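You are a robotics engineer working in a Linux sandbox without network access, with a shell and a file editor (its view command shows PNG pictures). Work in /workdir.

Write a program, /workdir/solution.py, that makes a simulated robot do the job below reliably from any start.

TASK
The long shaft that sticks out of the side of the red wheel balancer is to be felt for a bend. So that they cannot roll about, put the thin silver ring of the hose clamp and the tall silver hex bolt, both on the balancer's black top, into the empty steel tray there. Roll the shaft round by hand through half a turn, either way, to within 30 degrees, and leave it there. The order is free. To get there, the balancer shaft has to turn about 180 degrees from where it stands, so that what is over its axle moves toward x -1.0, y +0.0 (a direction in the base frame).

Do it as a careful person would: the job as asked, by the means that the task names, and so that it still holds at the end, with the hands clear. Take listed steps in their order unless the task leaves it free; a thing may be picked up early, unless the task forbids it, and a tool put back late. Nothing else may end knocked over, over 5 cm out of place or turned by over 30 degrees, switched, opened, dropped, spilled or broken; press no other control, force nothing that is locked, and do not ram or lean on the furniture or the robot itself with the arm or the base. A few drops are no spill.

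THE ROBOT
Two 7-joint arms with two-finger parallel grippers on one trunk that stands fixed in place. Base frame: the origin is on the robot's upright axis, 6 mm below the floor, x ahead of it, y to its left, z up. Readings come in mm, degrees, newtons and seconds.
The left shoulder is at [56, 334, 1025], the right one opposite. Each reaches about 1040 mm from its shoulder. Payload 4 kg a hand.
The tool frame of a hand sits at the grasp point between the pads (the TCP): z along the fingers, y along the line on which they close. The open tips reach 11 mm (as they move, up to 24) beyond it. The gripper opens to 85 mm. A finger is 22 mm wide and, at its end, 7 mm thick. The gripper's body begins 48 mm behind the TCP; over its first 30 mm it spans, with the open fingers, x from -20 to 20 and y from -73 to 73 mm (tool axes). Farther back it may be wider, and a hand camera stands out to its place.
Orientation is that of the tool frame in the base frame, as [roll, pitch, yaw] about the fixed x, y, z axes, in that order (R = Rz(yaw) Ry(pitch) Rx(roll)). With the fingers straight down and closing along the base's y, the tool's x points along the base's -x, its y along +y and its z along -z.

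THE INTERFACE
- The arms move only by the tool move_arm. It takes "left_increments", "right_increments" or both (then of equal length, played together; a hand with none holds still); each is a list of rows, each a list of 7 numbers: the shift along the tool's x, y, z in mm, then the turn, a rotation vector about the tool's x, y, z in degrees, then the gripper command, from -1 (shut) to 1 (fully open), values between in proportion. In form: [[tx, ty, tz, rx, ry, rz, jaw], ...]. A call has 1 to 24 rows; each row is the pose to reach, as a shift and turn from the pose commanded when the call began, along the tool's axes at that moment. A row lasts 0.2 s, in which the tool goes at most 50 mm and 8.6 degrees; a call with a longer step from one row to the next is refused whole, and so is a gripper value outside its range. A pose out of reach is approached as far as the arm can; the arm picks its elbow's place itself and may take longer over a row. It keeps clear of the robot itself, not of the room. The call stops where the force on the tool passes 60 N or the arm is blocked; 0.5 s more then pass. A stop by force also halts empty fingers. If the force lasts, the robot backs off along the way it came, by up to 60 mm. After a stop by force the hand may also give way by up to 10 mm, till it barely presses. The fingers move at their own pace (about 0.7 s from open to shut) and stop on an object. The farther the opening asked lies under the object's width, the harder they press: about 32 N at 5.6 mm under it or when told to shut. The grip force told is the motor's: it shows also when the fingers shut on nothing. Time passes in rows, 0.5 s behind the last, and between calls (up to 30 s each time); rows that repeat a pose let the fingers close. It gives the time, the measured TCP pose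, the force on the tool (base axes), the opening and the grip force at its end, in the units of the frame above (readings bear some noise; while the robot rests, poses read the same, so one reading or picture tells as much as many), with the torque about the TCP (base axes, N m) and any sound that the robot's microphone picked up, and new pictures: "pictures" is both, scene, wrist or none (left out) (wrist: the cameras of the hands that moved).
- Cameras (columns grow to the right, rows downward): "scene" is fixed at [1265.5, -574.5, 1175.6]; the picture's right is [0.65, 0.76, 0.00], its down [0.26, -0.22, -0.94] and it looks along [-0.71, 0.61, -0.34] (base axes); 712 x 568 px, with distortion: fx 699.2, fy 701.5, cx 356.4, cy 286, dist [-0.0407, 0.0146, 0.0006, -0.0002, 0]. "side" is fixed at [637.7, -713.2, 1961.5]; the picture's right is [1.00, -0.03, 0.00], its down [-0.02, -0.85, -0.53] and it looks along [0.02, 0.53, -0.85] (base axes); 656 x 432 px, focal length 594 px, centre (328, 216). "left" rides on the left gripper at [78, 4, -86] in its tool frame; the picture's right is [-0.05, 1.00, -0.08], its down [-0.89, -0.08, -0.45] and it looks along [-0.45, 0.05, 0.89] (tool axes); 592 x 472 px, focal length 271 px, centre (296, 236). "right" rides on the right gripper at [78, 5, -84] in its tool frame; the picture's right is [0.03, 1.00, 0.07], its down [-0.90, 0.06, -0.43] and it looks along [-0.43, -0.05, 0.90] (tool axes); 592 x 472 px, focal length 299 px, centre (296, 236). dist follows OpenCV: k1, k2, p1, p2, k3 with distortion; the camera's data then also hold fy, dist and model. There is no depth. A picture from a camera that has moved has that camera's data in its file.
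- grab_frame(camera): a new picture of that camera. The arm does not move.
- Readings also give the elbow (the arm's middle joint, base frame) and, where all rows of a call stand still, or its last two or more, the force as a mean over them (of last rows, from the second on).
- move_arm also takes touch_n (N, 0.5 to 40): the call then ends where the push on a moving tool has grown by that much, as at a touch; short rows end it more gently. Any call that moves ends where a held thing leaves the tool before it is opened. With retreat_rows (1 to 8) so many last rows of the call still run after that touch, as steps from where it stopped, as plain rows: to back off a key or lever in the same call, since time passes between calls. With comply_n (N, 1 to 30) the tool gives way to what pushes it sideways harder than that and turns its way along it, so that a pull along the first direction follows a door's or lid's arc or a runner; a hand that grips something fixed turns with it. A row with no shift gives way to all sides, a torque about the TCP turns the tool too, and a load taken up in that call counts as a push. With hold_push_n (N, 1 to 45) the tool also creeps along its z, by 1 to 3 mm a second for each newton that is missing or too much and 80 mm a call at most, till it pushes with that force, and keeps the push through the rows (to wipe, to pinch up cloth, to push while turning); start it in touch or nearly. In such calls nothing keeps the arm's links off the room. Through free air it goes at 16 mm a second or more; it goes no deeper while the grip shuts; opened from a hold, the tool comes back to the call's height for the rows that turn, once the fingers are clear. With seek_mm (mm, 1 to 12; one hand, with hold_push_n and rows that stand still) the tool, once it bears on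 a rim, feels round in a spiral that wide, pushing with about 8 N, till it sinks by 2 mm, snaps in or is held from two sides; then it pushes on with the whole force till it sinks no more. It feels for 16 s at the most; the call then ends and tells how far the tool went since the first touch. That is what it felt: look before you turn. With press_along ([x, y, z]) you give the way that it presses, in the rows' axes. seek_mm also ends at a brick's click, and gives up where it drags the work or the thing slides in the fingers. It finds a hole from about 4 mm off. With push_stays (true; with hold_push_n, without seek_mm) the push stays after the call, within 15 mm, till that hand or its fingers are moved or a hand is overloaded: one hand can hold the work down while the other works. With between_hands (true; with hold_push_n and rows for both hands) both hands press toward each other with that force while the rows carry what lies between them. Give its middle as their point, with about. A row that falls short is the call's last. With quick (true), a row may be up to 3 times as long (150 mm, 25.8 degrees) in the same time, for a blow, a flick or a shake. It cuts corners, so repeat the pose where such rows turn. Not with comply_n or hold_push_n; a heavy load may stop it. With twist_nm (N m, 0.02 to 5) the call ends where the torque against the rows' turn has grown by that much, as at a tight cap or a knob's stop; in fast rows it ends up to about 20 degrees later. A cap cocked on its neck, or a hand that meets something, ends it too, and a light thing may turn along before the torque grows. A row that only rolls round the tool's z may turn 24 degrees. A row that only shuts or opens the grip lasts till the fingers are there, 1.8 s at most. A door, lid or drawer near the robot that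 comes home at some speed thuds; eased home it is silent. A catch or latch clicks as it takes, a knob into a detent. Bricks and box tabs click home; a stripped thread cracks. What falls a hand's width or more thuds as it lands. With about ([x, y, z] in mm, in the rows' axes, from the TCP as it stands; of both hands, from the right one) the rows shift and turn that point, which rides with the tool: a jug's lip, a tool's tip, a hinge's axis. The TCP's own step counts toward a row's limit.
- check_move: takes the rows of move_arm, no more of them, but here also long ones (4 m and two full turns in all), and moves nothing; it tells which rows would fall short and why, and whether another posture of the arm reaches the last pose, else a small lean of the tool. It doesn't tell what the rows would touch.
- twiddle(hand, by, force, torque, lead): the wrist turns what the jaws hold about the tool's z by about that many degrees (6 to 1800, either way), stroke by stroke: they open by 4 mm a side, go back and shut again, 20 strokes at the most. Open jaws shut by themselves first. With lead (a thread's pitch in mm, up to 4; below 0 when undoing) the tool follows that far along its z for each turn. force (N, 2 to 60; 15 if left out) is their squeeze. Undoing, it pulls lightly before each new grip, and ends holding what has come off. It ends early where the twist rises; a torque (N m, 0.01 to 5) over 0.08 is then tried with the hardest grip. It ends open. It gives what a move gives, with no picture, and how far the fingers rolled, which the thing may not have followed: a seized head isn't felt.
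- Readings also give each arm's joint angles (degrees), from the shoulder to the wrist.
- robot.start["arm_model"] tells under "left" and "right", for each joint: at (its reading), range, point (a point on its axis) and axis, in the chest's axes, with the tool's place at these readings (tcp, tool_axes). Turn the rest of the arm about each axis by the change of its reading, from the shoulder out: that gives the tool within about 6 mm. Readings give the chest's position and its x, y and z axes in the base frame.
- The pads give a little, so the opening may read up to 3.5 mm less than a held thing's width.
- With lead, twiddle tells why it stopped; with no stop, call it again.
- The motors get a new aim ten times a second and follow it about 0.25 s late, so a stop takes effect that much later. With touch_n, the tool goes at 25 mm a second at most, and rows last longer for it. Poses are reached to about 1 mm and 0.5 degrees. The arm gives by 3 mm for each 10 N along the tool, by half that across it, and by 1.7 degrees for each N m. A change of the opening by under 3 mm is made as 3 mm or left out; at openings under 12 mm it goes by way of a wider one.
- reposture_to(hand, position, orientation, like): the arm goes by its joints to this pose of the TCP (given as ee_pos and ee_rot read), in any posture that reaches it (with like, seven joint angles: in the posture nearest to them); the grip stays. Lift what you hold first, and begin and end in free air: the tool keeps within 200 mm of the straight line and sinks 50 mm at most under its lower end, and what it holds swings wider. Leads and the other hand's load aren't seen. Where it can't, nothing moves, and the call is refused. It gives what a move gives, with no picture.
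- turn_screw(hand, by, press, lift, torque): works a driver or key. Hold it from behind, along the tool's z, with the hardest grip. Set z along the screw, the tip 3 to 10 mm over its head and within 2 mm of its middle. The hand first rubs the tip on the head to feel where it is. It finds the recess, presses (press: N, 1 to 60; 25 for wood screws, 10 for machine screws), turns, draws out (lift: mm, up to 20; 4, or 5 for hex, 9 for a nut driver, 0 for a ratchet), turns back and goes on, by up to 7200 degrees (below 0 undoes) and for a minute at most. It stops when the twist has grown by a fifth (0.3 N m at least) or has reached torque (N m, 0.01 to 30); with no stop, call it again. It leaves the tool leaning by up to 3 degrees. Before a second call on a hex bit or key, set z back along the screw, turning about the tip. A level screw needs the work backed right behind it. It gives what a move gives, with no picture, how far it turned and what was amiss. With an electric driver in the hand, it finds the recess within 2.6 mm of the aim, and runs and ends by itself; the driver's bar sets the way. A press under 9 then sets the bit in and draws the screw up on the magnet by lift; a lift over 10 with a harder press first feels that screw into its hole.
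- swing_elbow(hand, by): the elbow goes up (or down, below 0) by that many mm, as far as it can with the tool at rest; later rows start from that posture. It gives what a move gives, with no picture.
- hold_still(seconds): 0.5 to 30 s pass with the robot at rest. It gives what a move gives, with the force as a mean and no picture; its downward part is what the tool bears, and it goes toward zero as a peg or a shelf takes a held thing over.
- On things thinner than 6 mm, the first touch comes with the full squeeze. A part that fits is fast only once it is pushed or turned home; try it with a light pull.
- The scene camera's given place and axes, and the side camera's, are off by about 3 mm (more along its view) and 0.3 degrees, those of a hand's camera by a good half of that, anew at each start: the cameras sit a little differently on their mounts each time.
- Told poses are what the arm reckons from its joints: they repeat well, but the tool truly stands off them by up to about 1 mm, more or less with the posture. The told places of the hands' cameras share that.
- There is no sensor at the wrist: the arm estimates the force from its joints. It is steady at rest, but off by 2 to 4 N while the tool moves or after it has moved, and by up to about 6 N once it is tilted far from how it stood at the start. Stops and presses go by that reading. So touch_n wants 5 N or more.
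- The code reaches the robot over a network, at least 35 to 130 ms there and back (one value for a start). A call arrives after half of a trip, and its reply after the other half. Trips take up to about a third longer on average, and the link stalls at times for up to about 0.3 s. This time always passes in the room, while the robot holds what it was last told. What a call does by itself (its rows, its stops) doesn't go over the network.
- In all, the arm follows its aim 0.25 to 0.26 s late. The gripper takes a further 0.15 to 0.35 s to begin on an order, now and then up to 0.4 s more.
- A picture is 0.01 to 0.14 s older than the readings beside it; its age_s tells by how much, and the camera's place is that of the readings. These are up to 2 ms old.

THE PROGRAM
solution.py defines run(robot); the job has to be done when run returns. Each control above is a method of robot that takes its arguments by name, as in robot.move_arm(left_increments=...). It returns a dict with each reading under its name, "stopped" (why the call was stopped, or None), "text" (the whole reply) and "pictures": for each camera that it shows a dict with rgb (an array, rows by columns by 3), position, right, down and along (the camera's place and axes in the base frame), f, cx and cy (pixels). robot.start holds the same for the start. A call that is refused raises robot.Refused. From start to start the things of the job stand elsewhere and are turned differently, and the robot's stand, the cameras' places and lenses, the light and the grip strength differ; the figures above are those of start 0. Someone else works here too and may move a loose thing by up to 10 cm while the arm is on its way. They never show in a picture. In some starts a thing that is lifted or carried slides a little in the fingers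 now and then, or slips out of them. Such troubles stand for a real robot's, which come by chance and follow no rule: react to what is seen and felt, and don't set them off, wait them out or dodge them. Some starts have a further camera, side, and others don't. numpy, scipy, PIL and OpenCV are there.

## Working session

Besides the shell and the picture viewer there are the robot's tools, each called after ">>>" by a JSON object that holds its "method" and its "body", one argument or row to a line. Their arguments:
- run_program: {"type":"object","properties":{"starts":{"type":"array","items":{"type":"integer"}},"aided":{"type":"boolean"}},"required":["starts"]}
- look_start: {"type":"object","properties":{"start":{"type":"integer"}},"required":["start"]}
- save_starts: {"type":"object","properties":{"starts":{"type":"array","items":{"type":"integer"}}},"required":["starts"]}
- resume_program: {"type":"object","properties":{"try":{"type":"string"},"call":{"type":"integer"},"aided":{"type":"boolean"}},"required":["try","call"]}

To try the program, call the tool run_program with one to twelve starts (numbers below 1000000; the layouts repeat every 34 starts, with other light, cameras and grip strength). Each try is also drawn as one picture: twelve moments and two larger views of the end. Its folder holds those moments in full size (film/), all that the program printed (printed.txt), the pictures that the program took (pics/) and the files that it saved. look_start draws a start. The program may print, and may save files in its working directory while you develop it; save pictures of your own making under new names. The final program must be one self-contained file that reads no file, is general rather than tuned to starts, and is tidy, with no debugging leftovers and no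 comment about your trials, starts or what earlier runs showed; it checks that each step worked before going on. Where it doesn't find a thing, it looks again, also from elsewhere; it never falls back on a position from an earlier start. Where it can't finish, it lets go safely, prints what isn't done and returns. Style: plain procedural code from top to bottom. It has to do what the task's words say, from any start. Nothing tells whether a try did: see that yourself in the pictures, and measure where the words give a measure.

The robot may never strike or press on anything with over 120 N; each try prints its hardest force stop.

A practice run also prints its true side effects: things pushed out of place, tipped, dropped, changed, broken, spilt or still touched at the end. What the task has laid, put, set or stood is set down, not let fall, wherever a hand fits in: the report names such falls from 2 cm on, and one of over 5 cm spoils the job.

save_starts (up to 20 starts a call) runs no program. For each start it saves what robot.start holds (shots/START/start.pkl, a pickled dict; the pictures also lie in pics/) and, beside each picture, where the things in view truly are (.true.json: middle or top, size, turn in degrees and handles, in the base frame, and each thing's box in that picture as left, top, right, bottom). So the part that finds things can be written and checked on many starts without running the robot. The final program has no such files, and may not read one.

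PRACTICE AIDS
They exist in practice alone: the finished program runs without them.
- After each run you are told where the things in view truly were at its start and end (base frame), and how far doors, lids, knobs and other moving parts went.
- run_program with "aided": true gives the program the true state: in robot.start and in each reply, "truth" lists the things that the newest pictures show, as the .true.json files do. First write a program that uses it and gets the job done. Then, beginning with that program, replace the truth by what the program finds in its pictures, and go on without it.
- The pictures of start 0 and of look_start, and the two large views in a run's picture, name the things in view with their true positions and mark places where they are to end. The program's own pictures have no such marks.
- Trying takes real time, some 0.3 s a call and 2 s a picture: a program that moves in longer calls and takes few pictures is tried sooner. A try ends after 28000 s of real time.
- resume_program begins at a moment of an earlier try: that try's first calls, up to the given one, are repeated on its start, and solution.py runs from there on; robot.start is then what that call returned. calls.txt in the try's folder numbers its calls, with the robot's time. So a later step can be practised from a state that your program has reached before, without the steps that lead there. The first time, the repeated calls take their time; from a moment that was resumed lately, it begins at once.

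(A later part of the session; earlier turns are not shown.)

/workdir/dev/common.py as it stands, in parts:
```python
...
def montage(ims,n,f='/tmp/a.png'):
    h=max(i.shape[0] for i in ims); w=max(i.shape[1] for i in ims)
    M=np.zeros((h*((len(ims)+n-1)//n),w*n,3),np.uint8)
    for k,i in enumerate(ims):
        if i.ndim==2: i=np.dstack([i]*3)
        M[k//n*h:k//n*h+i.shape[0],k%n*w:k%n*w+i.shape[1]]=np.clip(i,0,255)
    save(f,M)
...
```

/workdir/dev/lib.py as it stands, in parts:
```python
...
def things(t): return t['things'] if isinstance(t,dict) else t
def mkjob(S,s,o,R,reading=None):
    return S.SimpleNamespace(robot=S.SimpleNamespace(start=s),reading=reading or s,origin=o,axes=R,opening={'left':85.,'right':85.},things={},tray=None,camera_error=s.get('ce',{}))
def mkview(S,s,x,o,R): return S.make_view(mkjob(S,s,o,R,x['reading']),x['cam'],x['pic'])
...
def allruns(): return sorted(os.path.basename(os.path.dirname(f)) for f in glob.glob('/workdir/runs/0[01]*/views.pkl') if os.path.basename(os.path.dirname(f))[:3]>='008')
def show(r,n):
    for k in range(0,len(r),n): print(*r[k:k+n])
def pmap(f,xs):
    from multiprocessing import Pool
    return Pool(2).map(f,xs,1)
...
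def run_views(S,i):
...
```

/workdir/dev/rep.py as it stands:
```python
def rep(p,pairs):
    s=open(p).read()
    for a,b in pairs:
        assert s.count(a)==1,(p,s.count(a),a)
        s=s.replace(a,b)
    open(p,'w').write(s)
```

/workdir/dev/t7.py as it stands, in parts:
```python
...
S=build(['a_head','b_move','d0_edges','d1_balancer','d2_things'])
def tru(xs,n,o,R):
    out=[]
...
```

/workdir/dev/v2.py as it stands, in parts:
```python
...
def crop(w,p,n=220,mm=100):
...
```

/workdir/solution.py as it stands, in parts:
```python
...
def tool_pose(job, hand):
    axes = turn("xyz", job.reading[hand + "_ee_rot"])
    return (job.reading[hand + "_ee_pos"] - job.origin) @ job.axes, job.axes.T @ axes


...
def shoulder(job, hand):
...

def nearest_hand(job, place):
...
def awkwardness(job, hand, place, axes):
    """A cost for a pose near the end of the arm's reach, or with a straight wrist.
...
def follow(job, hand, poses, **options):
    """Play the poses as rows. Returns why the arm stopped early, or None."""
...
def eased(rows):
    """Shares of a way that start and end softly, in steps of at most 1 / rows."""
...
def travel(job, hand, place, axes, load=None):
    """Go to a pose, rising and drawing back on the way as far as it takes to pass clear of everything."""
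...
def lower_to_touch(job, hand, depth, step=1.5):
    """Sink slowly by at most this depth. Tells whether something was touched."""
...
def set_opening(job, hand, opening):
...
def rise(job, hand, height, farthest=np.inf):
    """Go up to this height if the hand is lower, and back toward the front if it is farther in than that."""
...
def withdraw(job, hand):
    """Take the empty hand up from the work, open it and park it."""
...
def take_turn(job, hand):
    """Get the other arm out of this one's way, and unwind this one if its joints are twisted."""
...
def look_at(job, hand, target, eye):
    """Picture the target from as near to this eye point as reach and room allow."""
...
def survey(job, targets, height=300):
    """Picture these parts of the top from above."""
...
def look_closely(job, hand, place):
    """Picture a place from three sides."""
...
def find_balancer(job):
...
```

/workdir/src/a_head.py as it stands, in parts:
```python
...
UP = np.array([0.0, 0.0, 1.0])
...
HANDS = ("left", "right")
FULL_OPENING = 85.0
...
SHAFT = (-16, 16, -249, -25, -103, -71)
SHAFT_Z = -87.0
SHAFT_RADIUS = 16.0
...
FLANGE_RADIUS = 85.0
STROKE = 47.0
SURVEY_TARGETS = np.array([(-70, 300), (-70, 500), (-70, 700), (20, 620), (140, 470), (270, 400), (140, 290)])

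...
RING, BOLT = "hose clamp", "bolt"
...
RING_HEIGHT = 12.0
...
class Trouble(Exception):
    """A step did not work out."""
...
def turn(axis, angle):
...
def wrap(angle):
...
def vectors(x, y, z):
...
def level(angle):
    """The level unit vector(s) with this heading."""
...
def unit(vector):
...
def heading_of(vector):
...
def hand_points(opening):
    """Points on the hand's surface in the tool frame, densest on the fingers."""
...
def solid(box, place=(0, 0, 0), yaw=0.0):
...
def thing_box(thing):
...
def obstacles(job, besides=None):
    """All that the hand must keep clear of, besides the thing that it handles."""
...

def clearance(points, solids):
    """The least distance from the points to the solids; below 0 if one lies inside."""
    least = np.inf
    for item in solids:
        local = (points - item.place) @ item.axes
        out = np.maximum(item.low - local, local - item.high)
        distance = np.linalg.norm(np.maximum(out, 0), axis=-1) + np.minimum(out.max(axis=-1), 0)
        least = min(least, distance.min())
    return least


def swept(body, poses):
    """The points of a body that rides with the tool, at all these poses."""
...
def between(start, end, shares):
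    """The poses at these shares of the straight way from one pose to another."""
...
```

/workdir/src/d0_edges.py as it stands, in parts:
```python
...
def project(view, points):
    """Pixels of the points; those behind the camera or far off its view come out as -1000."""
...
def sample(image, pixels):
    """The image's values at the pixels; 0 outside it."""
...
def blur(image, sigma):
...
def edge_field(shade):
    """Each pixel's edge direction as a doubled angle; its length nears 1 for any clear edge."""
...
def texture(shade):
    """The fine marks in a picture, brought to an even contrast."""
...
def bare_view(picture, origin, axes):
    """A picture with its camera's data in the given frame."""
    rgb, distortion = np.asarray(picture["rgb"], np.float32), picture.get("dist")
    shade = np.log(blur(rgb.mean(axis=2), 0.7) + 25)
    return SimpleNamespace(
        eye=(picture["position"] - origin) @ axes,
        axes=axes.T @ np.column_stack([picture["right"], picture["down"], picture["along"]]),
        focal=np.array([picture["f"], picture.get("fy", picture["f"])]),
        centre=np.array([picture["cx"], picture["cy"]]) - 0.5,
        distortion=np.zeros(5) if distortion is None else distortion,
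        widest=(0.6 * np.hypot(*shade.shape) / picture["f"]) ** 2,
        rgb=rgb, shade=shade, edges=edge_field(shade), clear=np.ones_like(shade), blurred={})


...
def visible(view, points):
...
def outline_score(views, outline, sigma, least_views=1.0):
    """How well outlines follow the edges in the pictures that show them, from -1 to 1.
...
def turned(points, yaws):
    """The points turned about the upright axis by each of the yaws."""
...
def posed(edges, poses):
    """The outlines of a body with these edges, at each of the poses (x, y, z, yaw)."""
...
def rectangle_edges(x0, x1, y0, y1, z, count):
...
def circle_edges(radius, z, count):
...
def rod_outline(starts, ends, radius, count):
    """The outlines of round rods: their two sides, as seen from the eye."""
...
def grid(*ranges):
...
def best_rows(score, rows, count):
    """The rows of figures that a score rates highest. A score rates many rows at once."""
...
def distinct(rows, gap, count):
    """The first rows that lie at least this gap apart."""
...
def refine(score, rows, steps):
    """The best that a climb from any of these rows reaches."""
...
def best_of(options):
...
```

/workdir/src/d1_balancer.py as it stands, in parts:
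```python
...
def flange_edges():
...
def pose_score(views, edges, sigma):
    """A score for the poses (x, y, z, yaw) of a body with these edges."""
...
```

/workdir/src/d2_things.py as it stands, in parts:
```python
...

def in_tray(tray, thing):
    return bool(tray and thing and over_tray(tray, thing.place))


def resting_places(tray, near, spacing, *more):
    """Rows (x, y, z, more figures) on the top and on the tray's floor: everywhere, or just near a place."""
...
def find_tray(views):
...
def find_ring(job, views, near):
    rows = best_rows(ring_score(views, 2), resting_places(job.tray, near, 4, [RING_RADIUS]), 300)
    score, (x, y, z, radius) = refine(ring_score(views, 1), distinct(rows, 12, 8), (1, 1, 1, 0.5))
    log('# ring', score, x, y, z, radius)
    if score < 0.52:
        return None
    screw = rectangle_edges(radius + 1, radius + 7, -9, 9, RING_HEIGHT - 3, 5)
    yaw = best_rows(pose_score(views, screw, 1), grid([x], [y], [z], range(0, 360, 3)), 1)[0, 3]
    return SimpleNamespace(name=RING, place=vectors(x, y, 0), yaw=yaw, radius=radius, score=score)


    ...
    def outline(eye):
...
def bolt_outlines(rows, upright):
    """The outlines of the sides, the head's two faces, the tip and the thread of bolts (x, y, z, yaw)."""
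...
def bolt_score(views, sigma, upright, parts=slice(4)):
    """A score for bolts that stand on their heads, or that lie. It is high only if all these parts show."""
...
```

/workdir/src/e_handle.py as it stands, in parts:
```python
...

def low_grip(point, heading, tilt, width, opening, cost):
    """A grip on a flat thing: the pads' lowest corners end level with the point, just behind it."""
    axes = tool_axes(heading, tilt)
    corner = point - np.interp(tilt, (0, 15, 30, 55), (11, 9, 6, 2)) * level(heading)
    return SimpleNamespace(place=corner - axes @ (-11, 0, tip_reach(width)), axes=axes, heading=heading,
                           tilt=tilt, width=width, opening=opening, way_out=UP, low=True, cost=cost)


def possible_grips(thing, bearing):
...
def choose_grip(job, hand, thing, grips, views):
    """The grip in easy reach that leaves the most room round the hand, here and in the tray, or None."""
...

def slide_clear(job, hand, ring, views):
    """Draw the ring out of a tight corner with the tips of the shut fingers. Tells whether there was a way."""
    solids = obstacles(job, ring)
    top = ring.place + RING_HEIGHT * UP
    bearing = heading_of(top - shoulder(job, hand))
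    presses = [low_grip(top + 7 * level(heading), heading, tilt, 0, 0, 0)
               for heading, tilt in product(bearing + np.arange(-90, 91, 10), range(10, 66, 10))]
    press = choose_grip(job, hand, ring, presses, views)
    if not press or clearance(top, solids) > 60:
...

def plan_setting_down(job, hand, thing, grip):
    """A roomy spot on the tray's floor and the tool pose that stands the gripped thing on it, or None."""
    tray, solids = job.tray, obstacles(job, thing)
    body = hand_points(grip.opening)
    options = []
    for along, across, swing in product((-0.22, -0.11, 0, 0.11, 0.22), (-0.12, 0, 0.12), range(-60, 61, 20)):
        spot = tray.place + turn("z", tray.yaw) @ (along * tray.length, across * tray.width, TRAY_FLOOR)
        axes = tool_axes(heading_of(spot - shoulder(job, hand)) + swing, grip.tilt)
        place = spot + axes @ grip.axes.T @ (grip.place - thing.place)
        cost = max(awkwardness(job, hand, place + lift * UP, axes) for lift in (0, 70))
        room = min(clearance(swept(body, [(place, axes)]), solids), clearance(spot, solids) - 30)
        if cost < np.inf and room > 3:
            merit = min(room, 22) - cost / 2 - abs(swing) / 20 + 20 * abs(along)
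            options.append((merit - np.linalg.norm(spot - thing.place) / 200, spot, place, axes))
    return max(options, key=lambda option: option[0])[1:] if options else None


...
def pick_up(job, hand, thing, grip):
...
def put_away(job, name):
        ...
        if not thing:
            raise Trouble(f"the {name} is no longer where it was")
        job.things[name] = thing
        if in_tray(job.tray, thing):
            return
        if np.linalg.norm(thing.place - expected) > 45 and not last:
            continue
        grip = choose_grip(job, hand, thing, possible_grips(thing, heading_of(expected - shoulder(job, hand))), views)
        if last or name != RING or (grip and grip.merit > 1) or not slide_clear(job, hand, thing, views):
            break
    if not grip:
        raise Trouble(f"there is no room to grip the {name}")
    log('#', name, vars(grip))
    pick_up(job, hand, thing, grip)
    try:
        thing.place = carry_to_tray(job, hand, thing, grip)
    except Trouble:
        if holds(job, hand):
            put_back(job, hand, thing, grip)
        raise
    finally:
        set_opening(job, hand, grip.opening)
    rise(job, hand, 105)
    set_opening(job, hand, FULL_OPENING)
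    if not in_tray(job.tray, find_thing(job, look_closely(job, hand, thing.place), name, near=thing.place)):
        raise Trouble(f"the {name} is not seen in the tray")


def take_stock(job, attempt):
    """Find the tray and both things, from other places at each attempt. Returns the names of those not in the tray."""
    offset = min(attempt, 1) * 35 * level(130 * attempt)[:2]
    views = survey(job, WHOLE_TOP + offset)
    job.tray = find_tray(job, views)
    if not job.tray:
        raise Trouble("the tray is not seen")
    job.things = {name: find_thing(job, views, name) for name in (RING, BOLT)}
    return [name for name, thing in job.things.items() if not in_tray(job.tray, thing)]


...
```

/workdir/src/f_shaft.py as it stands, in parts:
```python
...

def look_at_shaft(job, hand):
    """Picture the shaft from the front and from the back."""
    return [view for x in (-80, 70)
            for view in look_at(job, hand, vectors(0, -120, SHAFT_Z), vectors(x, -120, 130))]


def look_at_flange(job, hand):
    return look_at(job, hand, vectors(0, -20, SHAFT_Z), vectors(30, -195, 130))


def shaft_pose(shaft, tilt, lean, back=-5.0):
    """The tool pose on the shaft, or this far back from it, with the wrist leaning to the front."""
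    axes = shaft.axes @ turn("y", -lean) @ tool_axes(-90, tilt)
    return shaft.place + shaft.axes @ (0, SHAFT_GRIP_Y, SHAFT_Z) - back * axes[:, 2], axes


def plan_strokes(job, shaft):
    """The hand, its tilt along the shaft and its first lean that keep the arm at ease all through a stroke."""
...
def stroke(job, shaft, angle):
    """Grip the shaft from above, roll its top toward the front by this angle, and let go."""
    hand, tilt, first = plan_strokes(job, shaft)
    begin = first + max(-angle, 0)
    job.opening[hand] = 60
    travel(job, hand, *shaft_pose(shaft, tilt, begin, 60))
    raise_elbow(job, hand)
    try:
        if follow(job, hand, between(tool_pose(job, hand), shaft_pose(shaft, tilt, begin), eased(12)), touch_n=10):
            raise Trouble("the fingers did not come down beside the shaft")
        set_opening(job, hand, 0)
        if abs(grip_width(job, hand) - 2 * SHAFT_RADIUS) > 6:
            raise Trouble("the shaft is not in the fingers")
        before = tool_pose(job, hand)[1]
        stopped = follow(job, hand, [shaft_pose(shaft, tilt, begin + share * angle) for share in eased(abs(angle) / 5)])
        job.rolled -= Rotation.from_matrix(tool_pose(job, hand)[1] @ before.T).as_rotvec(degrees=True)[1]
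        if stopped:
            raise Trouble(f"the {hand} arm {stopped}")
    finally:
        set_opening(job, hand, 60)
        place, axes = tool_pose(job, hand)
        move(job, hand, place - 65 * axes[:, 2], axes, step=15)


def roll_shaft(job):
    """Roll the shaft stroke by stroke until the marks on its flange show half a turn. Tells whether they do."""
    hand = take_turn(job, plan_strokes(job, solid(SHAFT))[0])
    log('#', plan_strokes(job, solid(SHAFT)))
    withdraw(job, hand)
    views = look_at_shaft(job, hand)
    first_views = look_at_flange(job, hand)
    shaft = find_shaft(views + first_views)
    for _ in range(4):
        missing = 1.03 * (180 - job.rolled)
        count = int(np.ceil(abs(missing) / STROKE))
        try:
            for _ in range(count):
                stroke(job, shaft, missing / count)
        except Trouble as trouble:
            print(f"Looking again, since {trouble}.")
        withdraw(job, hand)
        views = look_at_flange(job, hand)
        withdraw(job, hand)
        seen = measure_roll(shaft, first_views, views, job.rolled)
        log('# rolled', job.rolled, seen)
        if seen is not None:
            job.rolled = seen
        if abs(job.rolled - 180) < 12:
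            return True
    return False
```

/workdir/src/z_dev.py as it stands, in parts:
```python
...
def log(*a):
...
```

```bash
cd /workdir/dev && export OMP_NUM_THREADS=1 && cat >> ../src/d2_things.py <<'E'
def fallen_score(job, views, sigma, parts=slice(4)):
    """A score for lying bolts. Wheel weights look much the same, so what lay there from the first counts only if threaded."""
    def score(rows):
        now, before = (bolt_score(some, sigma, False, parts)(rows) for some in (views, job.first_views))
        thread = bolt_score(views, sigma, False, slice(4, None))(rows)
        return now - np.maximum(before - thread, 0)
    return score


def find_bolt(job, views, near):
    rows = best_rows(bolt_score(views, 2, True), resting_places(job.tray, near, 4, [0]), 300)
    score, row = refine(bolt_score(views, 1, True), distinct(rows, 12, 8), (1, 1, 0, 0))
    log('# standing', score, row)
    bolt = SimpleNamespace(name=BOLT, place=row[:3] * (1, 1, 0), yaw=0.0, upright=True) if score > 0.28 else None
    if score < 0.37:
        rows = resting_places(job.tray, near, 6, range(0, 360, 20))
        if job.things.get(RING):
            rows = rows[np.linalg.norm(rows[:, :3] - job.things[RING].place, axis=1) > 30]
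        rows = best_rows(bolt_score(views, 2, False, slice(1)), rows, len(rows) // 8)
        rows = best_rows(fallen_score(job, views, 2), rows, 300)
        score, row = refine(fallen_score(job, views, 1), distinct(rows, 15, 8), (1, 1, 0, 3))
        log('# lying', score, row)
        if score > 0.3:
            bolt = SimpleNamespace(name=BOLT, place=row[:3] * (1, 1, 0), yaw=row[3], upright=False)
    return bolt


def find_thing(job, views, name, near=None):
    return (find_ring if name == RING else find_bolt)(job, views, near)


def has_moved(view, thing):
    """Whether the picture shows the place of a thing, or of the tray, without it."""
    poses = grid(*[np.arange(-3, 4)] * 2, [0], [0]) + [*thing.place, thing.yaw]
    if thing.name == RING:
        outlines = [posed(circle_edges(thing.radius - 1, RING_HEIGHT - 1, 20), poses)]
    elif thing.name == BOLT:
        outlines = bolt_outlines(poses, thing.upright)[:4]
    else:
        x, y = thing.length / 2, thing.width / 2
        outlines = [posed(rectangle_edges(-x, x, -y, y, thing.height, 20), poses)]
    shown = np.mean([visible(view, outline(view.eye)[0]).mean() for outline in outlines])
    score = np.mean([outline_score([view], outline, 1.5, 0.2) for outline in outlines], axis=0).max()
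    log('# moved?', thing.name, shown, score)
    return shown > 0.25 and score < (0.2 if thing.name == BOLT else 0.35)


def clutter(views, points, thing):
    """A cost for points near the top that come onto something bright, other than the thing itself."""
    points = points * (1, 1, 0) + 6 * UP
    own = solid(thing_box(thing), thing.place, thing.yaw)
    brightness = np.array([np.where(visible(view, points) > 0.5, sample(view.bright, project(view, points)), np.inf)
                           for view in views]).min(axis=0)
    brightest = brightness[np.isfinite(brightness) & (distances(points, own) > 3)].max(initial=0)
    return 25 * np.clip(brightest - 0.25, 0, 0.4)


# ---------------------------------------------------------------- finding the shaft

def find_shaft(views):
    """The shaft as a solid, moved by the little that makes it fit close pictures."""
    def score(poses):
        starts, ends = (poses[:, :3] + turned(vectors(0, [y], SHAFT_Z), poses[:, 3])[:, 0] for y in (-45, SHAFT[2] + 12))
        return (2 * outline_score(views, rod_outline(starts, ends, SHAFT_RADIUS, 16), 1.5)
                + pose_score(views, flange_edges(), 1.5)(poses)) / 3

    shifts = np.arange(-8, 9)
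    fit, pose = refine(score, best_rows(score, grid(shifts, [-3, 0, 3], shifts, [0]), 1), (0.5, 1, 0.5, 0))
    log('# shaft', fit, pose)
    return solid(SHAFT, pose[:3], pose[3]) if fit > 0.25 else None


def flange_marks(shaft, view, y):
    """The marks on the flange's face, unrolled: a row for each radius, a column for each half degree."""
    radii, angles = np.meshgrid(np.arange(52, 80), np.radians(np.arange(0, 360, 0.5)), indexing="ij")
    outward, middle = vectors(-np.sin(angles), 0, np.cos(angles)), shaft.place + (0, y, SHAFT_Z)
    pixels = project(view, middle + radii[..., None] * outward)
    past_shaft = outward @ unit((view.eye - middle) * (1, 0, 1)) > -0.88
    return texture(sample(view.shade, pixels)) * sample(view.clear, pixels) * past_shaft


def measure_roll(shaft, first_views, views, expected):
    """By how much the flange's marks have turned between the pictures; None if nothing near that angle matches."""
    angles = expected + wrap(np.arange(0, 360, 0.5) - expected)
    fits = [(0, None)]
    for first, view, y in product(first_views, views, range(-6, 7)):
        before, now = (np.fft.rfft(flange_marks(shaft, each, y)) for each in (first, view))
        match = np.fft.irfft((now * before.conj()).sum(axis=0) * (np.arange(361) > 12))
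        match *= (np.abs(angles - expected) < 70) * (np.abs(wrap(angles)) > 8) / np.median(np.abs(match))
        fits.append((match.max(), angles[match.argmax()]))
    distinctness, angle = best_of(fits)
    log('# roll', distinctness, angle)
    return angle if distinctness > 8 else None


E
python3 - <<'E'
from rep import rep
rep('../src/a_head.py',[('''def clearance(points, solids):
    """The least distance from the points to the solids; below 0 if one lies inside."""
    least = np.inf
    for item in solids:
        local = (points - item.place) @ item.axes
        out = np.maximum(item.low - local, local - item.high)
        distance = np.linalg.norm(np.maximum(out, 0), axis=-1) + np.minimum(out.max(axis=-1), 0)
        least = min(least, distance.min())
    return least
''','''def distances(points, item):
    """How far each point is from a solid; below 0 inside it."""
    local = (points - item.place) @ item.axes
    out = np.maximum(item.low - local, local - item.high)
    return np.linalg.norm(np.maximum(out, 0), axis=-1) + np.minimum(out.max(axis=-1), 0)


def clearance(points, solids):
    return min(distances(points, item).min() for item in solids)
''')])
E
cat > t10.py <<'E'
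from t8 import *
def one(i):
    s,v,o,R=run_views(S,i); L=[]; S.log=lambda *a: L.append(a); mk=lambda xs:[mkview(S,s,y,o,R) for y in xs]
    a=[x for x in v if 'look_at_shaft' in x['who']]; b=[x for x in v if 'look_at_flange' in x['who']]; out=i[9:]
    if b:
        sh=S.find_shaft(mk(a+b[:1])); out+=' sh %.2f %s'%(L[-1][1],L[-1][2][:3])
        if len(b)>1:
            t=tru(b[-1:],'shaft',o,R)[0][2]['now']
            S.measure_roll(sh,mk(b[:1]),mk(b[-1:]),185); out+=' roll %s %.1f %.1f'%(t,L[-1][2],L[-1][1])
            S.measure_roll(sh,mk(b[:1]),mk(b[-1:]),80); out+=' false %.1f'%L[-1][1]
    job=mkjob(S,s,o,R); job.first_views=mk(v[3:10]); job.tray=S.find_tray(job.first_views); n=0
    for k,x in enumerate(v):
        if x['who'].startswith('look<pick_up'):
            W=mk(v[k-3:k]); w=mk([x])[0]; tcp=(np.array(x['reading'][x['cam']+'_ee_pos'])-o)@R
            c=[(np.linalg.norm((T[-1][0]-tcp)[:2]),nm,T[-1][0]) for nm in ('hose clamp','bolt') for T in [tru(v[k-3:k],nm,o,R)] if T]; _,nm,p=min(c)
            th=S.find_thing(job,W,nm,p)
        elif x['who'].startswith('look<carry'): th=job.tray; w=mk([x])[0]; nm='tray'; p=th.place
        else: continue
        n+=1
        if n>6: break
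        if not th: out+=' NONE'; continue
        T=tru([x],nm,o,R); S.has_moved(w,th); out+=' | %s%s %.1f %.2f'%(nm[0],'*' if not T or np.linalg.norm((T[0][0]-p)[:2])>6 else '',*L[-1][2:])
        f=[]
        for d in (12,25):
          for an in range(0,360,45):
            t2=S.SimpleNamespace(**vars(th)); t2.place=th.place+d*S.level(an); S.has_moved(w,t2); f.append(L[-1][3])
        out+='/%.2f'%max(f)
    return out
if __name__=='__main__': show(pmap(one,sys.argv[1:] or allruns()),1)
E
python3 t10.py
```

```text
multiprocessing.pool.RemoteTraceback: 
"""
Traceback (most recent call last):
  File "/workdir/dev/t10.py", line 8, in one
    t=tru(b[-1:],'shaft',o,R)[0][2]['now']
      ~~~^^^^^^^^^^^^^^^^^^^^
  File "/workdir/dev/t7.py", line 7, in tru
    if n in t['name']: out.append(((np.array(t['centre'])-o)@R,t['yaw']-S.heading_of(R[:,0]),t))
                                                               ~^^^^^^^
KeyError: 'yaw'
"""

The above exception was the direct cause of the following exception:

Traceback (most recent call last):
  File "/workdir/dev/t10.py", line 29, in <module>
    if __name__=='__main__': show(pmap(one,sys.argv[1:] or allruns()),1)
                                  ~~~~^^^^^^^^^^^^^^^^^^^^^^^^^^^^^^^
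  File "/workdir/dev/lib.py", line 24, in pmap
    return Pool(2).map(f,xs,1)
           ~~~~~~~~~~~^^^^^^^^
KeyError: 'yaw'
```

```bash
cd /workdir/dev && export OMP_NUM_THREADS=1 && sed -i "s/t\['yaw'\]-S/t.get('yaw',0)-S/" t7.py && python3 t10.py
```

```text
70 | h 0.5 0.75/0.60 | t 0.4 0.74/0.77 | b 1.0 0.61/0.15 | t 0.6 0.74/0.50
75 | h 1.0 0.80/0.30 | t 0.5 0.78/0.69 | b 1.0 0.32/0.07 | b 1.0 0.48/0.06 | b 0.4 0.24/0.19 | b 0.4 0.30/0.20
84 | h 0.8 0.69/0.39 | b 1.0 0.49/0.10 | t 0.4 0.75/0.70 | h 1.0 0.84/0.40 | t 0.6 0.75/0.64
92 | h 1.0 0.78/0.31 | t 0.5 0.80/0.71 | b 1.0 0.39/0.10 | t 0.5 0.72/0.62
97 | h 1.0 0.71/0.48 | t 0.4 0.62/0.64 | b 1.0 0.49/0.19 | t 0.4 0.73/0.51
102 sh 0.49 [-0.5  2.   1.5] roll 176.1 176.0 6.3 false 10.2 | h 1.0 0.81/0.23 | t 0.5 0.74/0.74 | b 1.0 0.42/0.12 | t 0.4 0.72/0.68
103 sh 0.47 [-1.    1.5  -0.75] roll 178.1 178.0 7.7 false 8.2 | h 1.0 0.81/0.39 | t 0.4 0.76/0.76 | b 1.0 0.43/0.14 | t 0.5 0.76/0.65
104 sh 0.43 [-0.75  2.    0.5 ] roll 175.8 175.5 6.2 false 6.8 | h 0.5 0.64/0.31 | t 0.5 0.75/0.74 | b 1.0 0.53/0.13 | t 0.6 0.74/0.48
105 sh 0.47 [-1.    3.   -0.25] roll 167.4 242.5 4.1 false 10.3 | h 1.0 0.81/0.52 | t 0.4 0.75/0.55 | b 1.0 0.51/0.13 | t* 0.4 0.11/0.69
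106 sh 0.42 [0.   1.5  1.75] roll 171.6 177.0 4.6 false 9.3 | h 1.0 0.82/0.45 | t 0.5 0.71/0.64 | b 1.0 0.50/0.14 | t 0.6 0.79/0.81
107 sh 0.43 [-0.25  4.   -0.25] roll 167.2 167.0 4.8 false 8.9 | h 1.0 0.80/0.23 | t 0.4 0.80/0.79 | b 1.0 0.51/0.15 | t 0.4 0.82/0.63
108 sh 0.47 [0.5  3.   1.25] roll 175.9 176.0 5.1 false 7.8 | h 1.0 0.82/0.40 | b 1.0 0.50/0.10 | t 0.7 0.78/0.60 | h 0.9 0.85/0.48 | h 0.8 0.84/0.38 | h 0.9 0.79/0.42
109 sh 0.45 [-1.25  1.5   1.75] roll 177.0 151.0 4.1 false 6.8 | h 1.0 0.78/0.27 | t 0.6 0.72/0.60 | b 1.0 0.33/0.07 | t 0.5 0.71/0.66
110 sh 0.49 [0.25 0.   1.75] roll 176.9 182.0 5.3 false 9.6 | h 0.4 0.64/0.53 | t 0.8 0.75/0.58 | b 1.0 0.53/0.15 | t 0.5 0.80/0.72
111 sh 0.55 [-2.    2.    0.25] roll 166.2 166.5 5.5 false 6.4 | h 1.0 0.79/0.41 | t 0.4 0.71/0.67 | b 1.0 0.49/0.13 | t 0.6 0.78/0.51
126 sh 0.43 [-0.5   2.    2.75] roll 166.0 171.0 4.7 false 8.6 | h 1.0 0.82/0.40 | t 0.5 0.80/0.72 | b 1.0 0.40/0.12 | t 0.5 0.69/0.61
135 sh 0.40 [-0.5   3.5   0.25] roll 176.3 176.5 5.7 false 7.6 | h* 1.0 0.01/0.12 | b 1.0 0.45/0.11 | t 0.5 0.73/0.66 | h 1.0 0.80/0.29 | t 0.5 0.79/0.69
105 sh 0.48 [-1.    2.5   0.25] roll 178.3 178.5 5.8 false 8.1 | h 1.0 0.83/0.53 | t 0.5 0.77/0.72 | b 1.0 0.55/0.14 | t 0.4 0.76/0.58
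108 sh 0.47 [0.5  3.5  1.25] roll 182.5 182.5 6.0 false 8.1 | h 1.0 0.84/0.31 | t 0.6 0.76/0.69 | b 1.0 0.53/0.13 | t 0.5 0.78/0.70
115 sh 0.45 [0.25 3.   0.75] roll 179.5 179.5 6.6 false 6.8 | h 0.5 0.66/0.36 | t 0.6 0.57/0.68 | b 1.0 0.47/0.10 | t 0.8 0.62/0.48
120 sh 0.47 [0.   2.5  1.25] roll 178.9 179.0 6.3 false 7.2 | h 1.0 0.77/0.58 | t 0.6 0.80/0.66 | b 1.0 0.50/0.27
127 sh 0.43 [-1.5   2.5   0.75] roll 180.8 246.0 5.5 false 10.1 | h 1.0 0.78/0.24 | t 0.7 0.69/0.51 | b 1.0 0.42/0.10 | t 0.4 0.69/0.67
129 sh 0.46 [-1.5  2.   1.5] roll 181.3 251.5 4.1 false 10.1 | h 0.4 0.62/0.35 | t 0.7 0.70/0.53 | b 1.0 0.36/0.13 | t 0.3 0.76/0.59
132 sh 0.49 [-1.75  2.5   1.25] roll 181.8 182.0 4.6 false 8.3 | h 1.0 0.85/0.34 | b 1.0 0.47/0.13 | t 0.5 0.80/0.76 | h 1.0 0.82/0.34 | t 0.7 0.81/0.64
134 sh 0.47 [-1.    1.5  -0.25] roll 169.0 169.0 6.1 false 6.6 | h 0.7 0.74/0.42 | t 0.5 0.80/0.63 | b 1.0 0.54/0.15 | t 0.6 0.75/0.61
```

```bash
cd /workdir/dev && export OMP_NUM_THREADS=1 && cat > v3.py <<'E'
from v2 import *
rows=[]
for i in sys.argv[1:]:
    s,v,o,R=run_views(S,i); b=[mkview(S,s,x,o,R) for x in v if 'look_at_flange' in x['who']]; a=[mkview(S,s,x,o,R) for x in v if 'look_at_shaft' in x['who']]
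    rows+=[crop(w,S.vectors(0,0,-87),440,200) for w in (b[0],b[-1])]
rows+=[cv2.resize(w.rgb,(440,351)) for w in a+b]
montage(rows,4)
E
python3 v3.py 010_start129 009_start109 009_start103 010_start127
```

```text
(no output)
```

View /tmp/a.png

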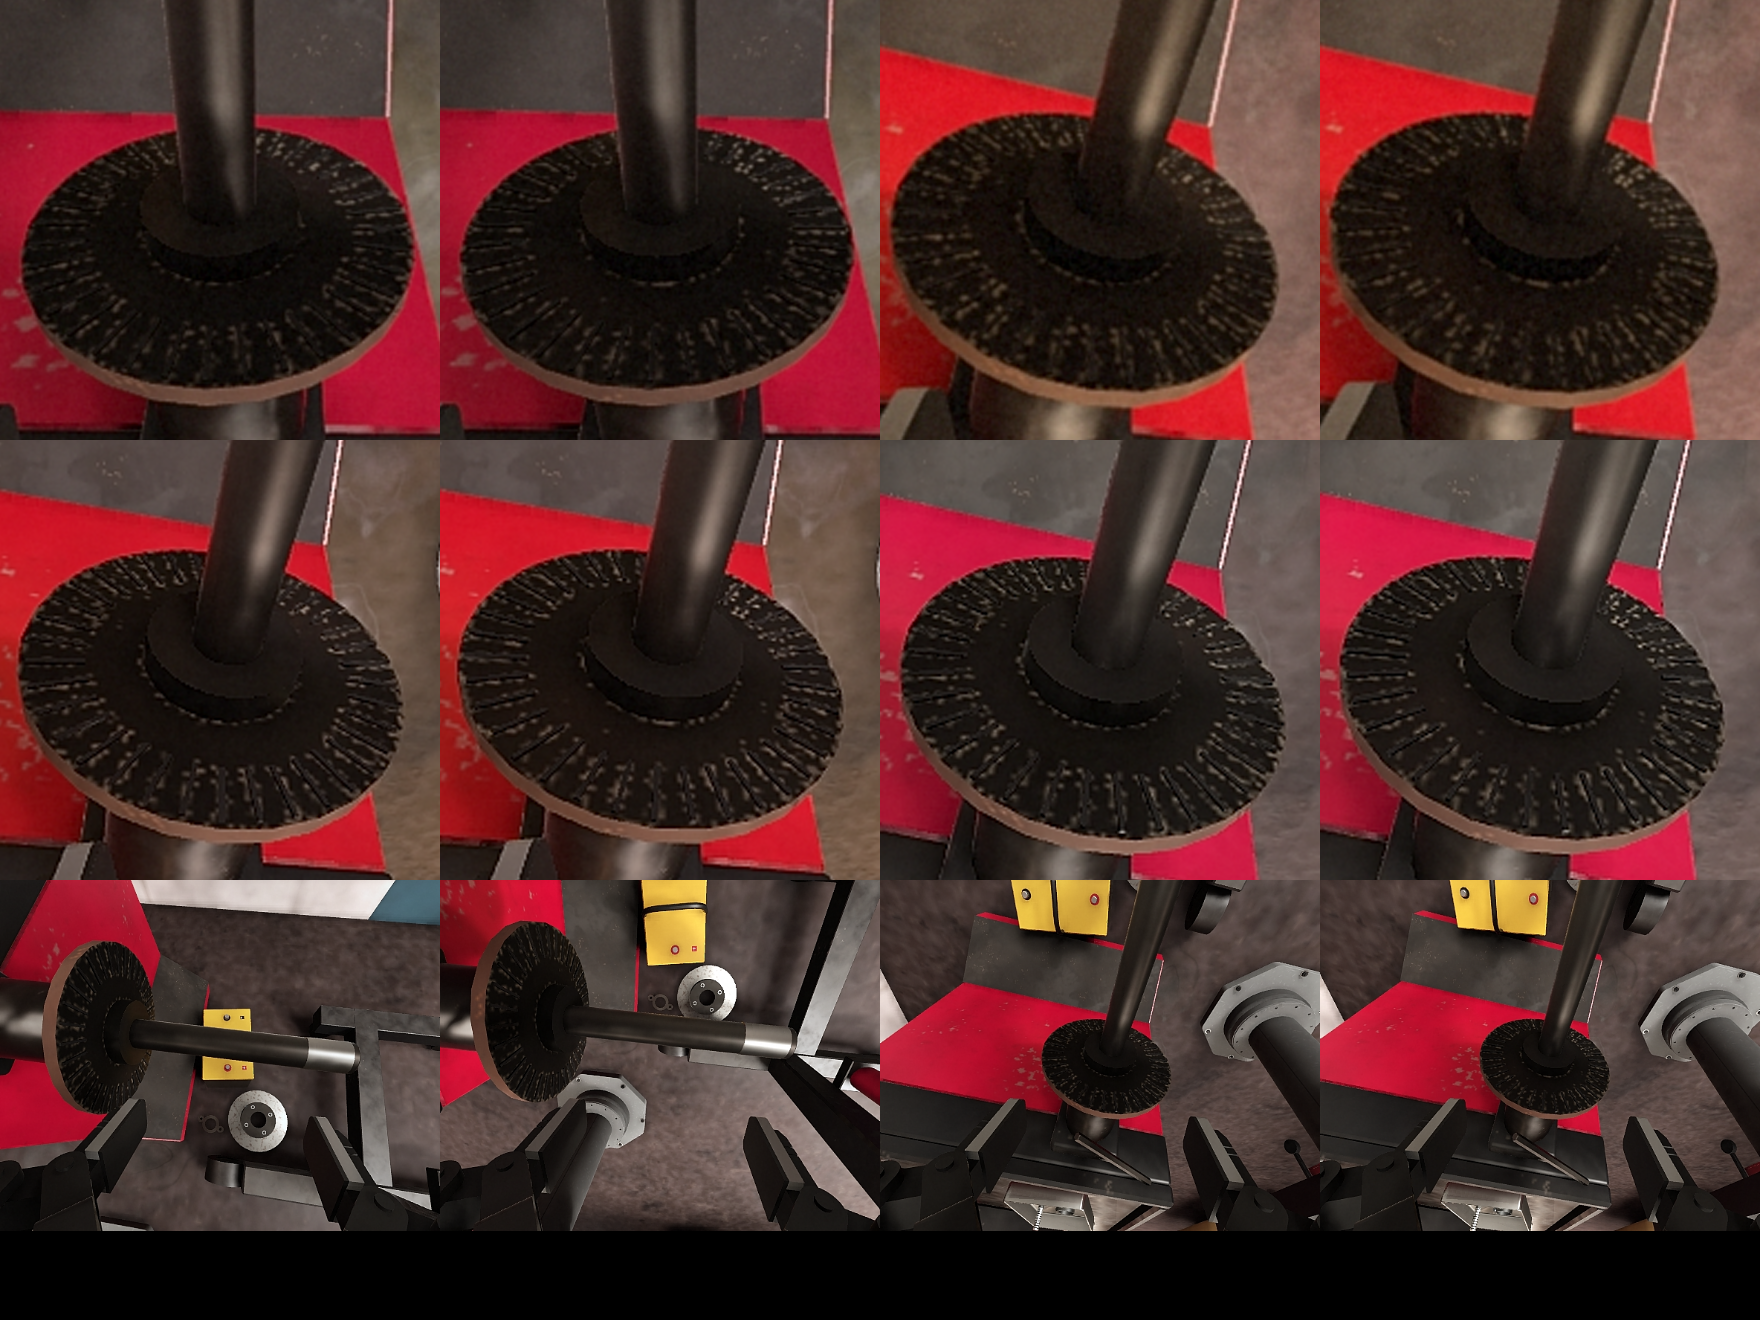

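```bash
cd /workdir/dev && export OMP_NUM_THREADS=1 && python3 - <<'E'
s=open('../src/d2_things.py').read()
s=s[:s.index('def flange_marks')]+'''def flange_marks(view, middle):
    """The marks on the flange's face, unrolled: a row for each radius, a column for each half degree."""
    radii, angles = np.meshgrid(np.arange(50, 82), np.radians(np.arange(0, 360, 0.5)), indexing="ij")
    outward = vectors(-np.sin(angles), 0, np.cos(angles))
    pixels = project(view, middle + radii[..., None] * outward)
    past_shaft = outward @ unit((view.eye - middle) * (1, 0, 1)) > -0.92
    return texture(sample(view.shade, pixels)) * sample(view.clear, pixels) * past_shaft


def measure_roll(shaft, first_views, views, expected):
    """By how much the marks on the flange have turned between the pictures; None if no angle matches clearly."""
    not_ribs = (np.arange(361) + 3) % FLANGE_RIBS > 6
    fits = [(0, 0)]
    for first, view, shift in product(first_views, views, grid(np.arange(-2, 2.1, 0.5), np.arange(-5, 4, 0.7), [SHAFT_Z])):
        before, now = (np.fft.rfft(flange_marks(each, shaft.place + shift)) for each in (first, view))
        match = np.fft.irfft((now * before.conj()).sum(axis=0) * not_ribs)
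        fits.append((match.max() / match.std(), match.argmax() / 2, shift, np.roll(match, -match.argmax())[8:-8].max() / match.std(), match[0]/match.std()))
    distinctness, angle, *more = best_of(fits)
    log('# roll', distinctness, angle, more, max(f[0] for f in fits if abs(f[1]-angle)>4))
    return expected + wrap(angle - expected) if distinctness > 6 else None


'''
open('../src/d2_things.py','w').write(s)
from rep import rep
rep('../src/a_head.py',[("STROKE = 47.0\n","FLANGE_RIBS = 36\nSTROKE = 47.0\n")])
E
cat > t11.py <<'E'
from t8 import *
def one(i):
    s,v,o,R=run_views(S,i); L=[]; S.log=lambda *a: L.append(a); mk=lambda xs:[mkview(S,s,y,o,R) for y in xs]
    a=[x for x in v if 'look_at_shaft' in x['who']]; b=[x for x in v if 'look_at_flange' in x['who']]; out=i[9:]
    if len(b)>1:
        sh=S.find_shaft(mk(a+b[:1])); t=tru(b[-1:],'shaft',o,R)[0][2]['now']
        S.measure_roll(sh,mk(b[:1]),mk(b[-1:]),185); l=L[-1]; out+=' roll %s %.1f d %.1f %s %.1f z %.1f other %.1f'%(t,l[2],l[1],l[3][0][:2].round(1),*l[3][1:],l[4])
        sp=(abs(np.fft.rfft(S.flange_marks(mk(b[:1])[0],sh.place+(0,-1,-87))))**2).sum(0); out+=str(np.argsort(-sp)[:5])
    return out
if __name__=='__main__': show(pmap(one,sys.argv[1:] or allruns()[5:]),1)
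E
python3 t11.py
```

```text
102 roll 176.1 176.0 d 9.3 [ 0.5 -0.8] 1.8 z -0.2 other 3.9[ 0 36 72 37  1]
103 roll 178.1 178.0 d 10.3 [0.  1.3] 1.5 z -0.3 other 5.3[ 0 71 37 73 36]
104 roll 175.8 175.5 d 9.4 [ 0.5 -0.1] 1.5 z -0.4 other 4.5[ 0 36 37 73 71]
105 roll 167.4 167.5 d 9.1 [1.  1.3] 1.7 z 0.2 other 6.8[37  0 71 74 73]
106 roll 171.6 171.5 d 9.2 [ 1.  -0.1] 1.5 z 0.8 other 5.0[ 0 36 72 73  1]
107 roll 167.2 167.5 d 9.7 [ 1.  -0.1] 1.6 z -0.0 other 4.8[ 0 36 72 73 37]
108 roll 175.9 176.0 d 9.1 [ 0.5 -0.1] 1.8 z 0.0 other 4.0[ 0 36 72  7 37]
109 roll 177.0 177.0 d 9.4 [ 1.  -0.8] 1.8 z -1.1 other 3.6[ 0 36 72 37  7]
110 roll 176.9 177.0 d 9.1 [ 1.  -0.8] 1.9 z -0.5 other 3.6[ 0 36 72  7 35]
111 roll 166.2 166.5 d 8.4 [ 0.  -0.1] 1.2 z -0.1 other 3.6[ 0 36 37 72  1]
126 roll 166.0 166.0 d 9.4 [ 1.  -0.1] 1.4 z 0.6 other 4.7[ 0 36 37 73  1]
135 roll 176.3 176.5 d 8.4 [ 0.5 -0.8] 1.5 z -1.0 other 4.2[ 0 36 72  7 17]
105 roll 178.3 178.5 d 9.5 [0.5 1.3] 1.6 z -0.2 other 5.7[ 0 37 73 71  1]
108 roll 182.5 182.5 d 9.3 [ 0.5 -0.8] 1.7 z -0.4 other 3.9[ 0 36 72  7 37]
115 roll 179.5 179.5 d 8.7 [ 0.  -0.8] 2.0 z 0.8 other 3.4[ 0 36 72 37  7]
120 roll 178.9 179.0 d 10.0 [ 0.5 -0.8] 1.4 z -0.1 other 3.9[ 0 72 36  1  7]
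127 roll 180.8 181.0 d 10.1 [1.  1.3] 1.8 z -0.0 other 5.7[37  0 72 74  1]
129 roll 181.3 181.5 d 9.5 [1.  1.3] 1.6 z -0.3 other 4.5[ 0 37 73 71 74]
132 roll 181.8 182.0 d 9.1 [ 1.  -0.1] 1.6 z -0.3 other 3.8[ 0 36 73 37  1]
134 roll 169.0 169.0 d 9.1 [0.5 0.6] 1.6 z 0.9 other 5.7[ 0 71 73 37 36]
```

```bash
cd /workdir/dev && export OMP_NUM_THREADS=1 && python3 - <<'E'
from rep import rep
s=open('../src/d2_things.py').read()
s=s[:s.index('def measure_roll')]+'''def measure_roll(shaft, first_views, views):
    """By how much the marks on the flange have turned between the pictures; None if no angle matches clearly."""
    irregular = (np.arange(361) + 3) % FLANGE_RIBS > 6
    middles = shaft.place + grid(np.arange(-2, 3, 0.5), np.arange(-5, 4, 0.7), [SHAFT_Z])
    fits = [(0, 0)]
    for first, view, middle in product(first_views, views, middles):
        before, now = (np.fft.rfft(flange_marks(each, middle)) for each in (first, view))
        match = np.fft.irfft((now * before.conj()).sum(axis=0) * irregular)
        fits.append((match.max() / (match.std() + 1e-9), match.argmax() / 2))
    distinctness, angle = best_of(fits)
    log('# roll', distinctness, angle)
    return angle if distinctness > 6.5 else None


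'''
open('../src/d2_things.py','w').write(s)
rep('../src/d2_things.py',[(", radius=radius, score=score)",", radius=radius)"),
('''        starts, ends = (poses[:, :3] + turned(vectors(0, [y], SHAFT_Z), poses[:, 3])[:, 0] for y in (-45, SHAFT[2] + 12))
        return (2 * outline_score(views, rod_outline(starts, ends, SHAFT_RADIUS, 16), 1.5)
                + pose_score(views, flange_edges(), 1.5)(poses)) / 3
''','''        sides = rod_outline(*(poses[:, :3] + (0, y, SHAFT_Z) for y in (-45, SHAFT[2] + 12)), SHAFT_RADIUS, 16)
        return (2 * outline_score(views, sides, 1.5) + pose_score(views, flange_edges(), 1.5)(poses)) / 3
'''),("solid(SHAFT, pose[:3], pose[3])","solid(SHAFT, pose[:3])")])
rep('../src/d0_edges.py',[('''    shade = np.log(blur(rgb.mean(axis=2), 0.7) + 25)
''','''    shade = np.log(blur(rgb.mean(axis=2), 0.7) + 25)
    backdrop = np.log(cv2.medianBlur(rgb.mean(axis=2).astype(np.uint8), 61) + np.float32(25))
'''),("rgb=rgb, shade=shade, edges=edge_field(shade), clear=np.ones_like(shade), blurred={})","rgb=rgb, shade=shade, bright=blur(shade - backdrop, 1.5), edges=edge_field(shade), blurred={},\n        clear=np.ones_like(shade))")])
s=open('../src/e_handle.py').read()
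a=s.index('def in_tray'); b=s.index('def low_grip'); s=s[:a]+s[b:]
a=s.index('def slide_clear'); b=s.index('def plan_setting_down')
s=s[:a]+'''def slide_clear(job, hand, thing, views):
    """Draw a flat thing out of a tight place with the tips of the shut fingers. Tells whether there was a way."""
    solids = obstacles(job, thing)
    top = thing.place + (RING_HEIGHT + 0.5) * UP
    bearing = heading_of(top - shoulder(job, hand))
    presses = [low_grip(top + 7 * (thing.name == RING) * level(heading), heading, tilt, 0, 0, 0)
               for heading, tilt in product(bearing + np.arange(-90, 91, 10), range(10, 66, 10))]
    press = choose_grip(job, hand, thing, presses, views)
    if not press:
        return False
    if thing.name == RING:
        edge = top + circle_edges(thing.radius, 0, 36)[0]
    else:
        edge = top + rectangle_edges(*thing_box(thing)[:4], 0, 9)[0] @ turn("z", thing.yaw).T
    options = []
    for shift in 35 * level(np.arange(0, 360, 15)):
        way = [(press.place + share * shift, press.axes) for share in np.linspace(0, 1, 18)]
        if clearance(swept(hand_points(0), way[::4]), solids) > 3 and clearance(edge + shift / 3, solids) > 0:
            options.append((min(clearance(edge + shift, solids), 50) - 2 * clutter(views, edge + shift, thing)
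                            - 2 * awkwardness(job, hand, *way[-1]) - shift @ level(bearing) / 10, way))
    if not options or best_of(options)[0] < 0:
        return False
    set_opening(job, hand, 0)
    travel(job, hand, press.place + 70 * UP, press.axes)
    if lower_to_touch(job, hand, 58, step=5) or not lower_to_touch(job, hand, 20):
        raise Trouble(f"the fingers did not come down on the {thing.name}")
    sunk = tool_pose(job, hand)[0] - press.place - 0.5 * UP
    follow(job, hand, [(place + sunk, axes) for place, axes in best_of(options)[1]], touch_n=20)
    rise(job, hand, 110)
    set_opening(job, hand, FULL_OPENING)
    return True


'''+s[b:]
a=s.index('def take_stock')
s=s[:a]+'''def take_stock(job, views):
    """Find the tray and both things in these pictures. Returns the names of those that are not in the tray."""
    job.tray = find_tray(views)
    if not job.tray:
        raise Trouble("the tray is not seen")
    for name in (RING, BOLT):
        known = job.things.get(name)
        thing = in_tray(job.tray, known) and find_thing(job, views, name, near=known.place)
        job.things[name] = thing if in_tray(job.tray, thing) else find_thing(job, views, name)
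    return [name for name, thing in job.things.items() if not in_tray(job.tray, thing)]


def put_things_away(job, views=None):
    """Go on until both things are seen in the tray, looking from other places at each attempt.

    Returns the names of those that are not.
    """
    loose, failures = [RING, BOLT], []
    for attempt in range(8):
        try:
            loose = take_stock(job, views or survey(job, SURVEY_TARGETS + 35 * level(130 * attempt)[:2]))
            for name in sorted(loose, key=failures.count):
                if job.things[name]:
                    failures.append(name)
                    put_away(job, name)
                    loose.remove(failures.pop())
        except Trouble as trouble:
            print(f"Looking again, since {trouble}.")
            for hand in HANDS:
                withdraw(job, hand)
        if not loose:
            break
        views = None
    return loose


'''
open('../src/e_handle.py','w').write(s)
rep('../src/e_handle.py',[("if last or name != RING or (grip and grip.merit > 1) or","if last or (name == BOLT and thing.upright) or (grip and grip.merit > 1) or"),
('''    if not in_tray(job.tray, find_thing(job, look_closely(job, hand, thing.place), name, near=thing.place)):
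''','''    job.things[name] = find_thing(job, look_closely(job, hand, thing.place), name, near=thing.place)
    if not in_tray(job.tray, job.things[name]):
''')])
s=open('../src/f_shaft.py').read()
s=s[:s.index('def roll_shaft')]+'''def locate_shaft(job, hand):
    """Picture the shaft from the front and from the back. Returns it, and a picture of the marks on its flange."""
    for y, z in ((-120, 130), (-90, 170), (-150, 170)):
        with suppress(Trouble):
            withdraw(job, hand)
            views = [view for x in (-80, 70) for view in look_at(job, hand, vectors(0, y, SHAFT_Z), vectors(x, y, z))]
            flange_views = look_at_flange(job, hand)
            shaft = views and find_shaft(views + flange_views)
            if shaft:
                return shaft, flange_views
    raise Trouble("the shaft is not seen")


def roll_shaft(job):
    """Roll the shaft stroke by stroke until the marks on its flange show half a turn."""
    hand = take_turn(job, plan_strokes(job, solid(SHAFT))[0])
    shaft, first_views = locate_shaft(job, hand)
    for _ in range(5):
        missing = (180 - job.rolled) / SHAFT_FOLLOWS
        count = int(np.ceil(abs(missing) / STROKE))
        try:
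            for _ in range(count):
                stroke(job, shaft, missing / count)
        except Trouble as trouble:
            print(f"Looking again, since {trouble}.")
        withdraw(job, hand)
        seen = measure_roll(shaft, first_views, look_at_flange(job, hand))
        withdraw(job, hand)
        if seen is not None:
            job.rolled += wrap(seen - job.rolled)
        if abs(job.rolled - 180) < 12:
            return
    raise Trouble(f"the shaft has turned by {job.rolled:.0f} degrees")


'''
a=s.index('def look_at_shaft'); b=s.index('def look_at_flange'); s=s[:a]+s[b:]
open('../src/f_shaft.py','w').write(s)
rep('../src/f_shaft.py',[("axes = shaft.axes @ turn","axes = turn"),("shaft.place + shaft.axes @ (0,","shaft.place + (0,"),
("        job.rolled -= Rotation.from_matrix(tool_pose(job, hand)[1] @ before.T).as_rotvec(degrees=True)[1]\n","        swing = Rotation.from_matrix(tool_pose(job, hand)[1] @ before.T).as_rotvec(degrees=True)\n        job.rolled -= SHAFT_FOLLOWS * swing[1]\n")])
rep('../src/a_head.py',[("STROKE = 47.0\n","STROKE = 47.0\nSHAFT_FOLLOWS = 0.96\n")])
E
cat > ../src/g_run.py <<'E'
# ---------------------------------------------------------------- the job

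def run(robot):
    job = SimpleNamespace(robot=robot, reading=robot.start, origin=np.zeros(3), axes=np.eye(3),
                          opening=dict.fromkeys(HANDS, FULL_OPENING), camera_error={}, first_views=[],
                          tray=None, things={}, tried={RING: [], BOLT: []}, rolled=0.0)
    loose = [RING, BOLT]
    try:
        job.first_views = find_balancer(job)
        loose = put_things_away(job, job.first_views)
        roll_shaft(job)
        loose = put_things_away(job)
    except (Trouble, robot.Refused) as trouble:
        print(f"Giving up, since {trouble}.")
    for hand in HANDS:
        with suppress(Trouble, robot.Refused):
            withdraw(job, hand)
    for name in loose:
        print(f"Not done: the {name} is not seen in the tray.")
    if abs(job.rolled - 180) > 30:
        print("Not done: the shaft is not rolled through half a turn.")
E
cat > ../src/x_topple.py <<'E'


_pta = put_things_away
def put_things_away(job, views=None):
    if views:
        take_stock(job, views); b = job.things[BOLT]; hand = nearest_hand(job, b.place)
        vs = look_closely(job, hand, b.place)
        g = choose_grip(job, hand, b, possible_grips(b, heading_of(b.place - shoulder(job, hand))), vs)
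        rng = np.random.default_rng(int(abs(job.origin[2]) * 1000))
        try:
            pick_up(job, hand, b, g)
            a = rng.uniform(0, 360); ax = Rotation.from_rotvec(0.3 * level(a)).as_matrix() @ g.axes
            follow(job, hand, between((g.place, g.axes), (g.place + 35 * UP, ax), eased(6)))
        except Trouble as e: print(e)
        set_opening(job, hand, 60); withdraw(job, hand)
    return _pta(job)
def roll_shaft(job): job.rolled = 180
E
cat > B.sh <<'E'
cd /workdir; cat src/{a_head,b_move,c_look,d0_edges,d1_balancer,d2_things,e_handle,f_shaft,g_run}.py ${1:+src/$1.py} src/z_dev.py > solution.py; python3 -m py_compile solution.py
E
bash B.sh; python3 -m pyflakes ../solution.py 2>&1 | head
```

```text
python3.13: No module named pyflakes
```

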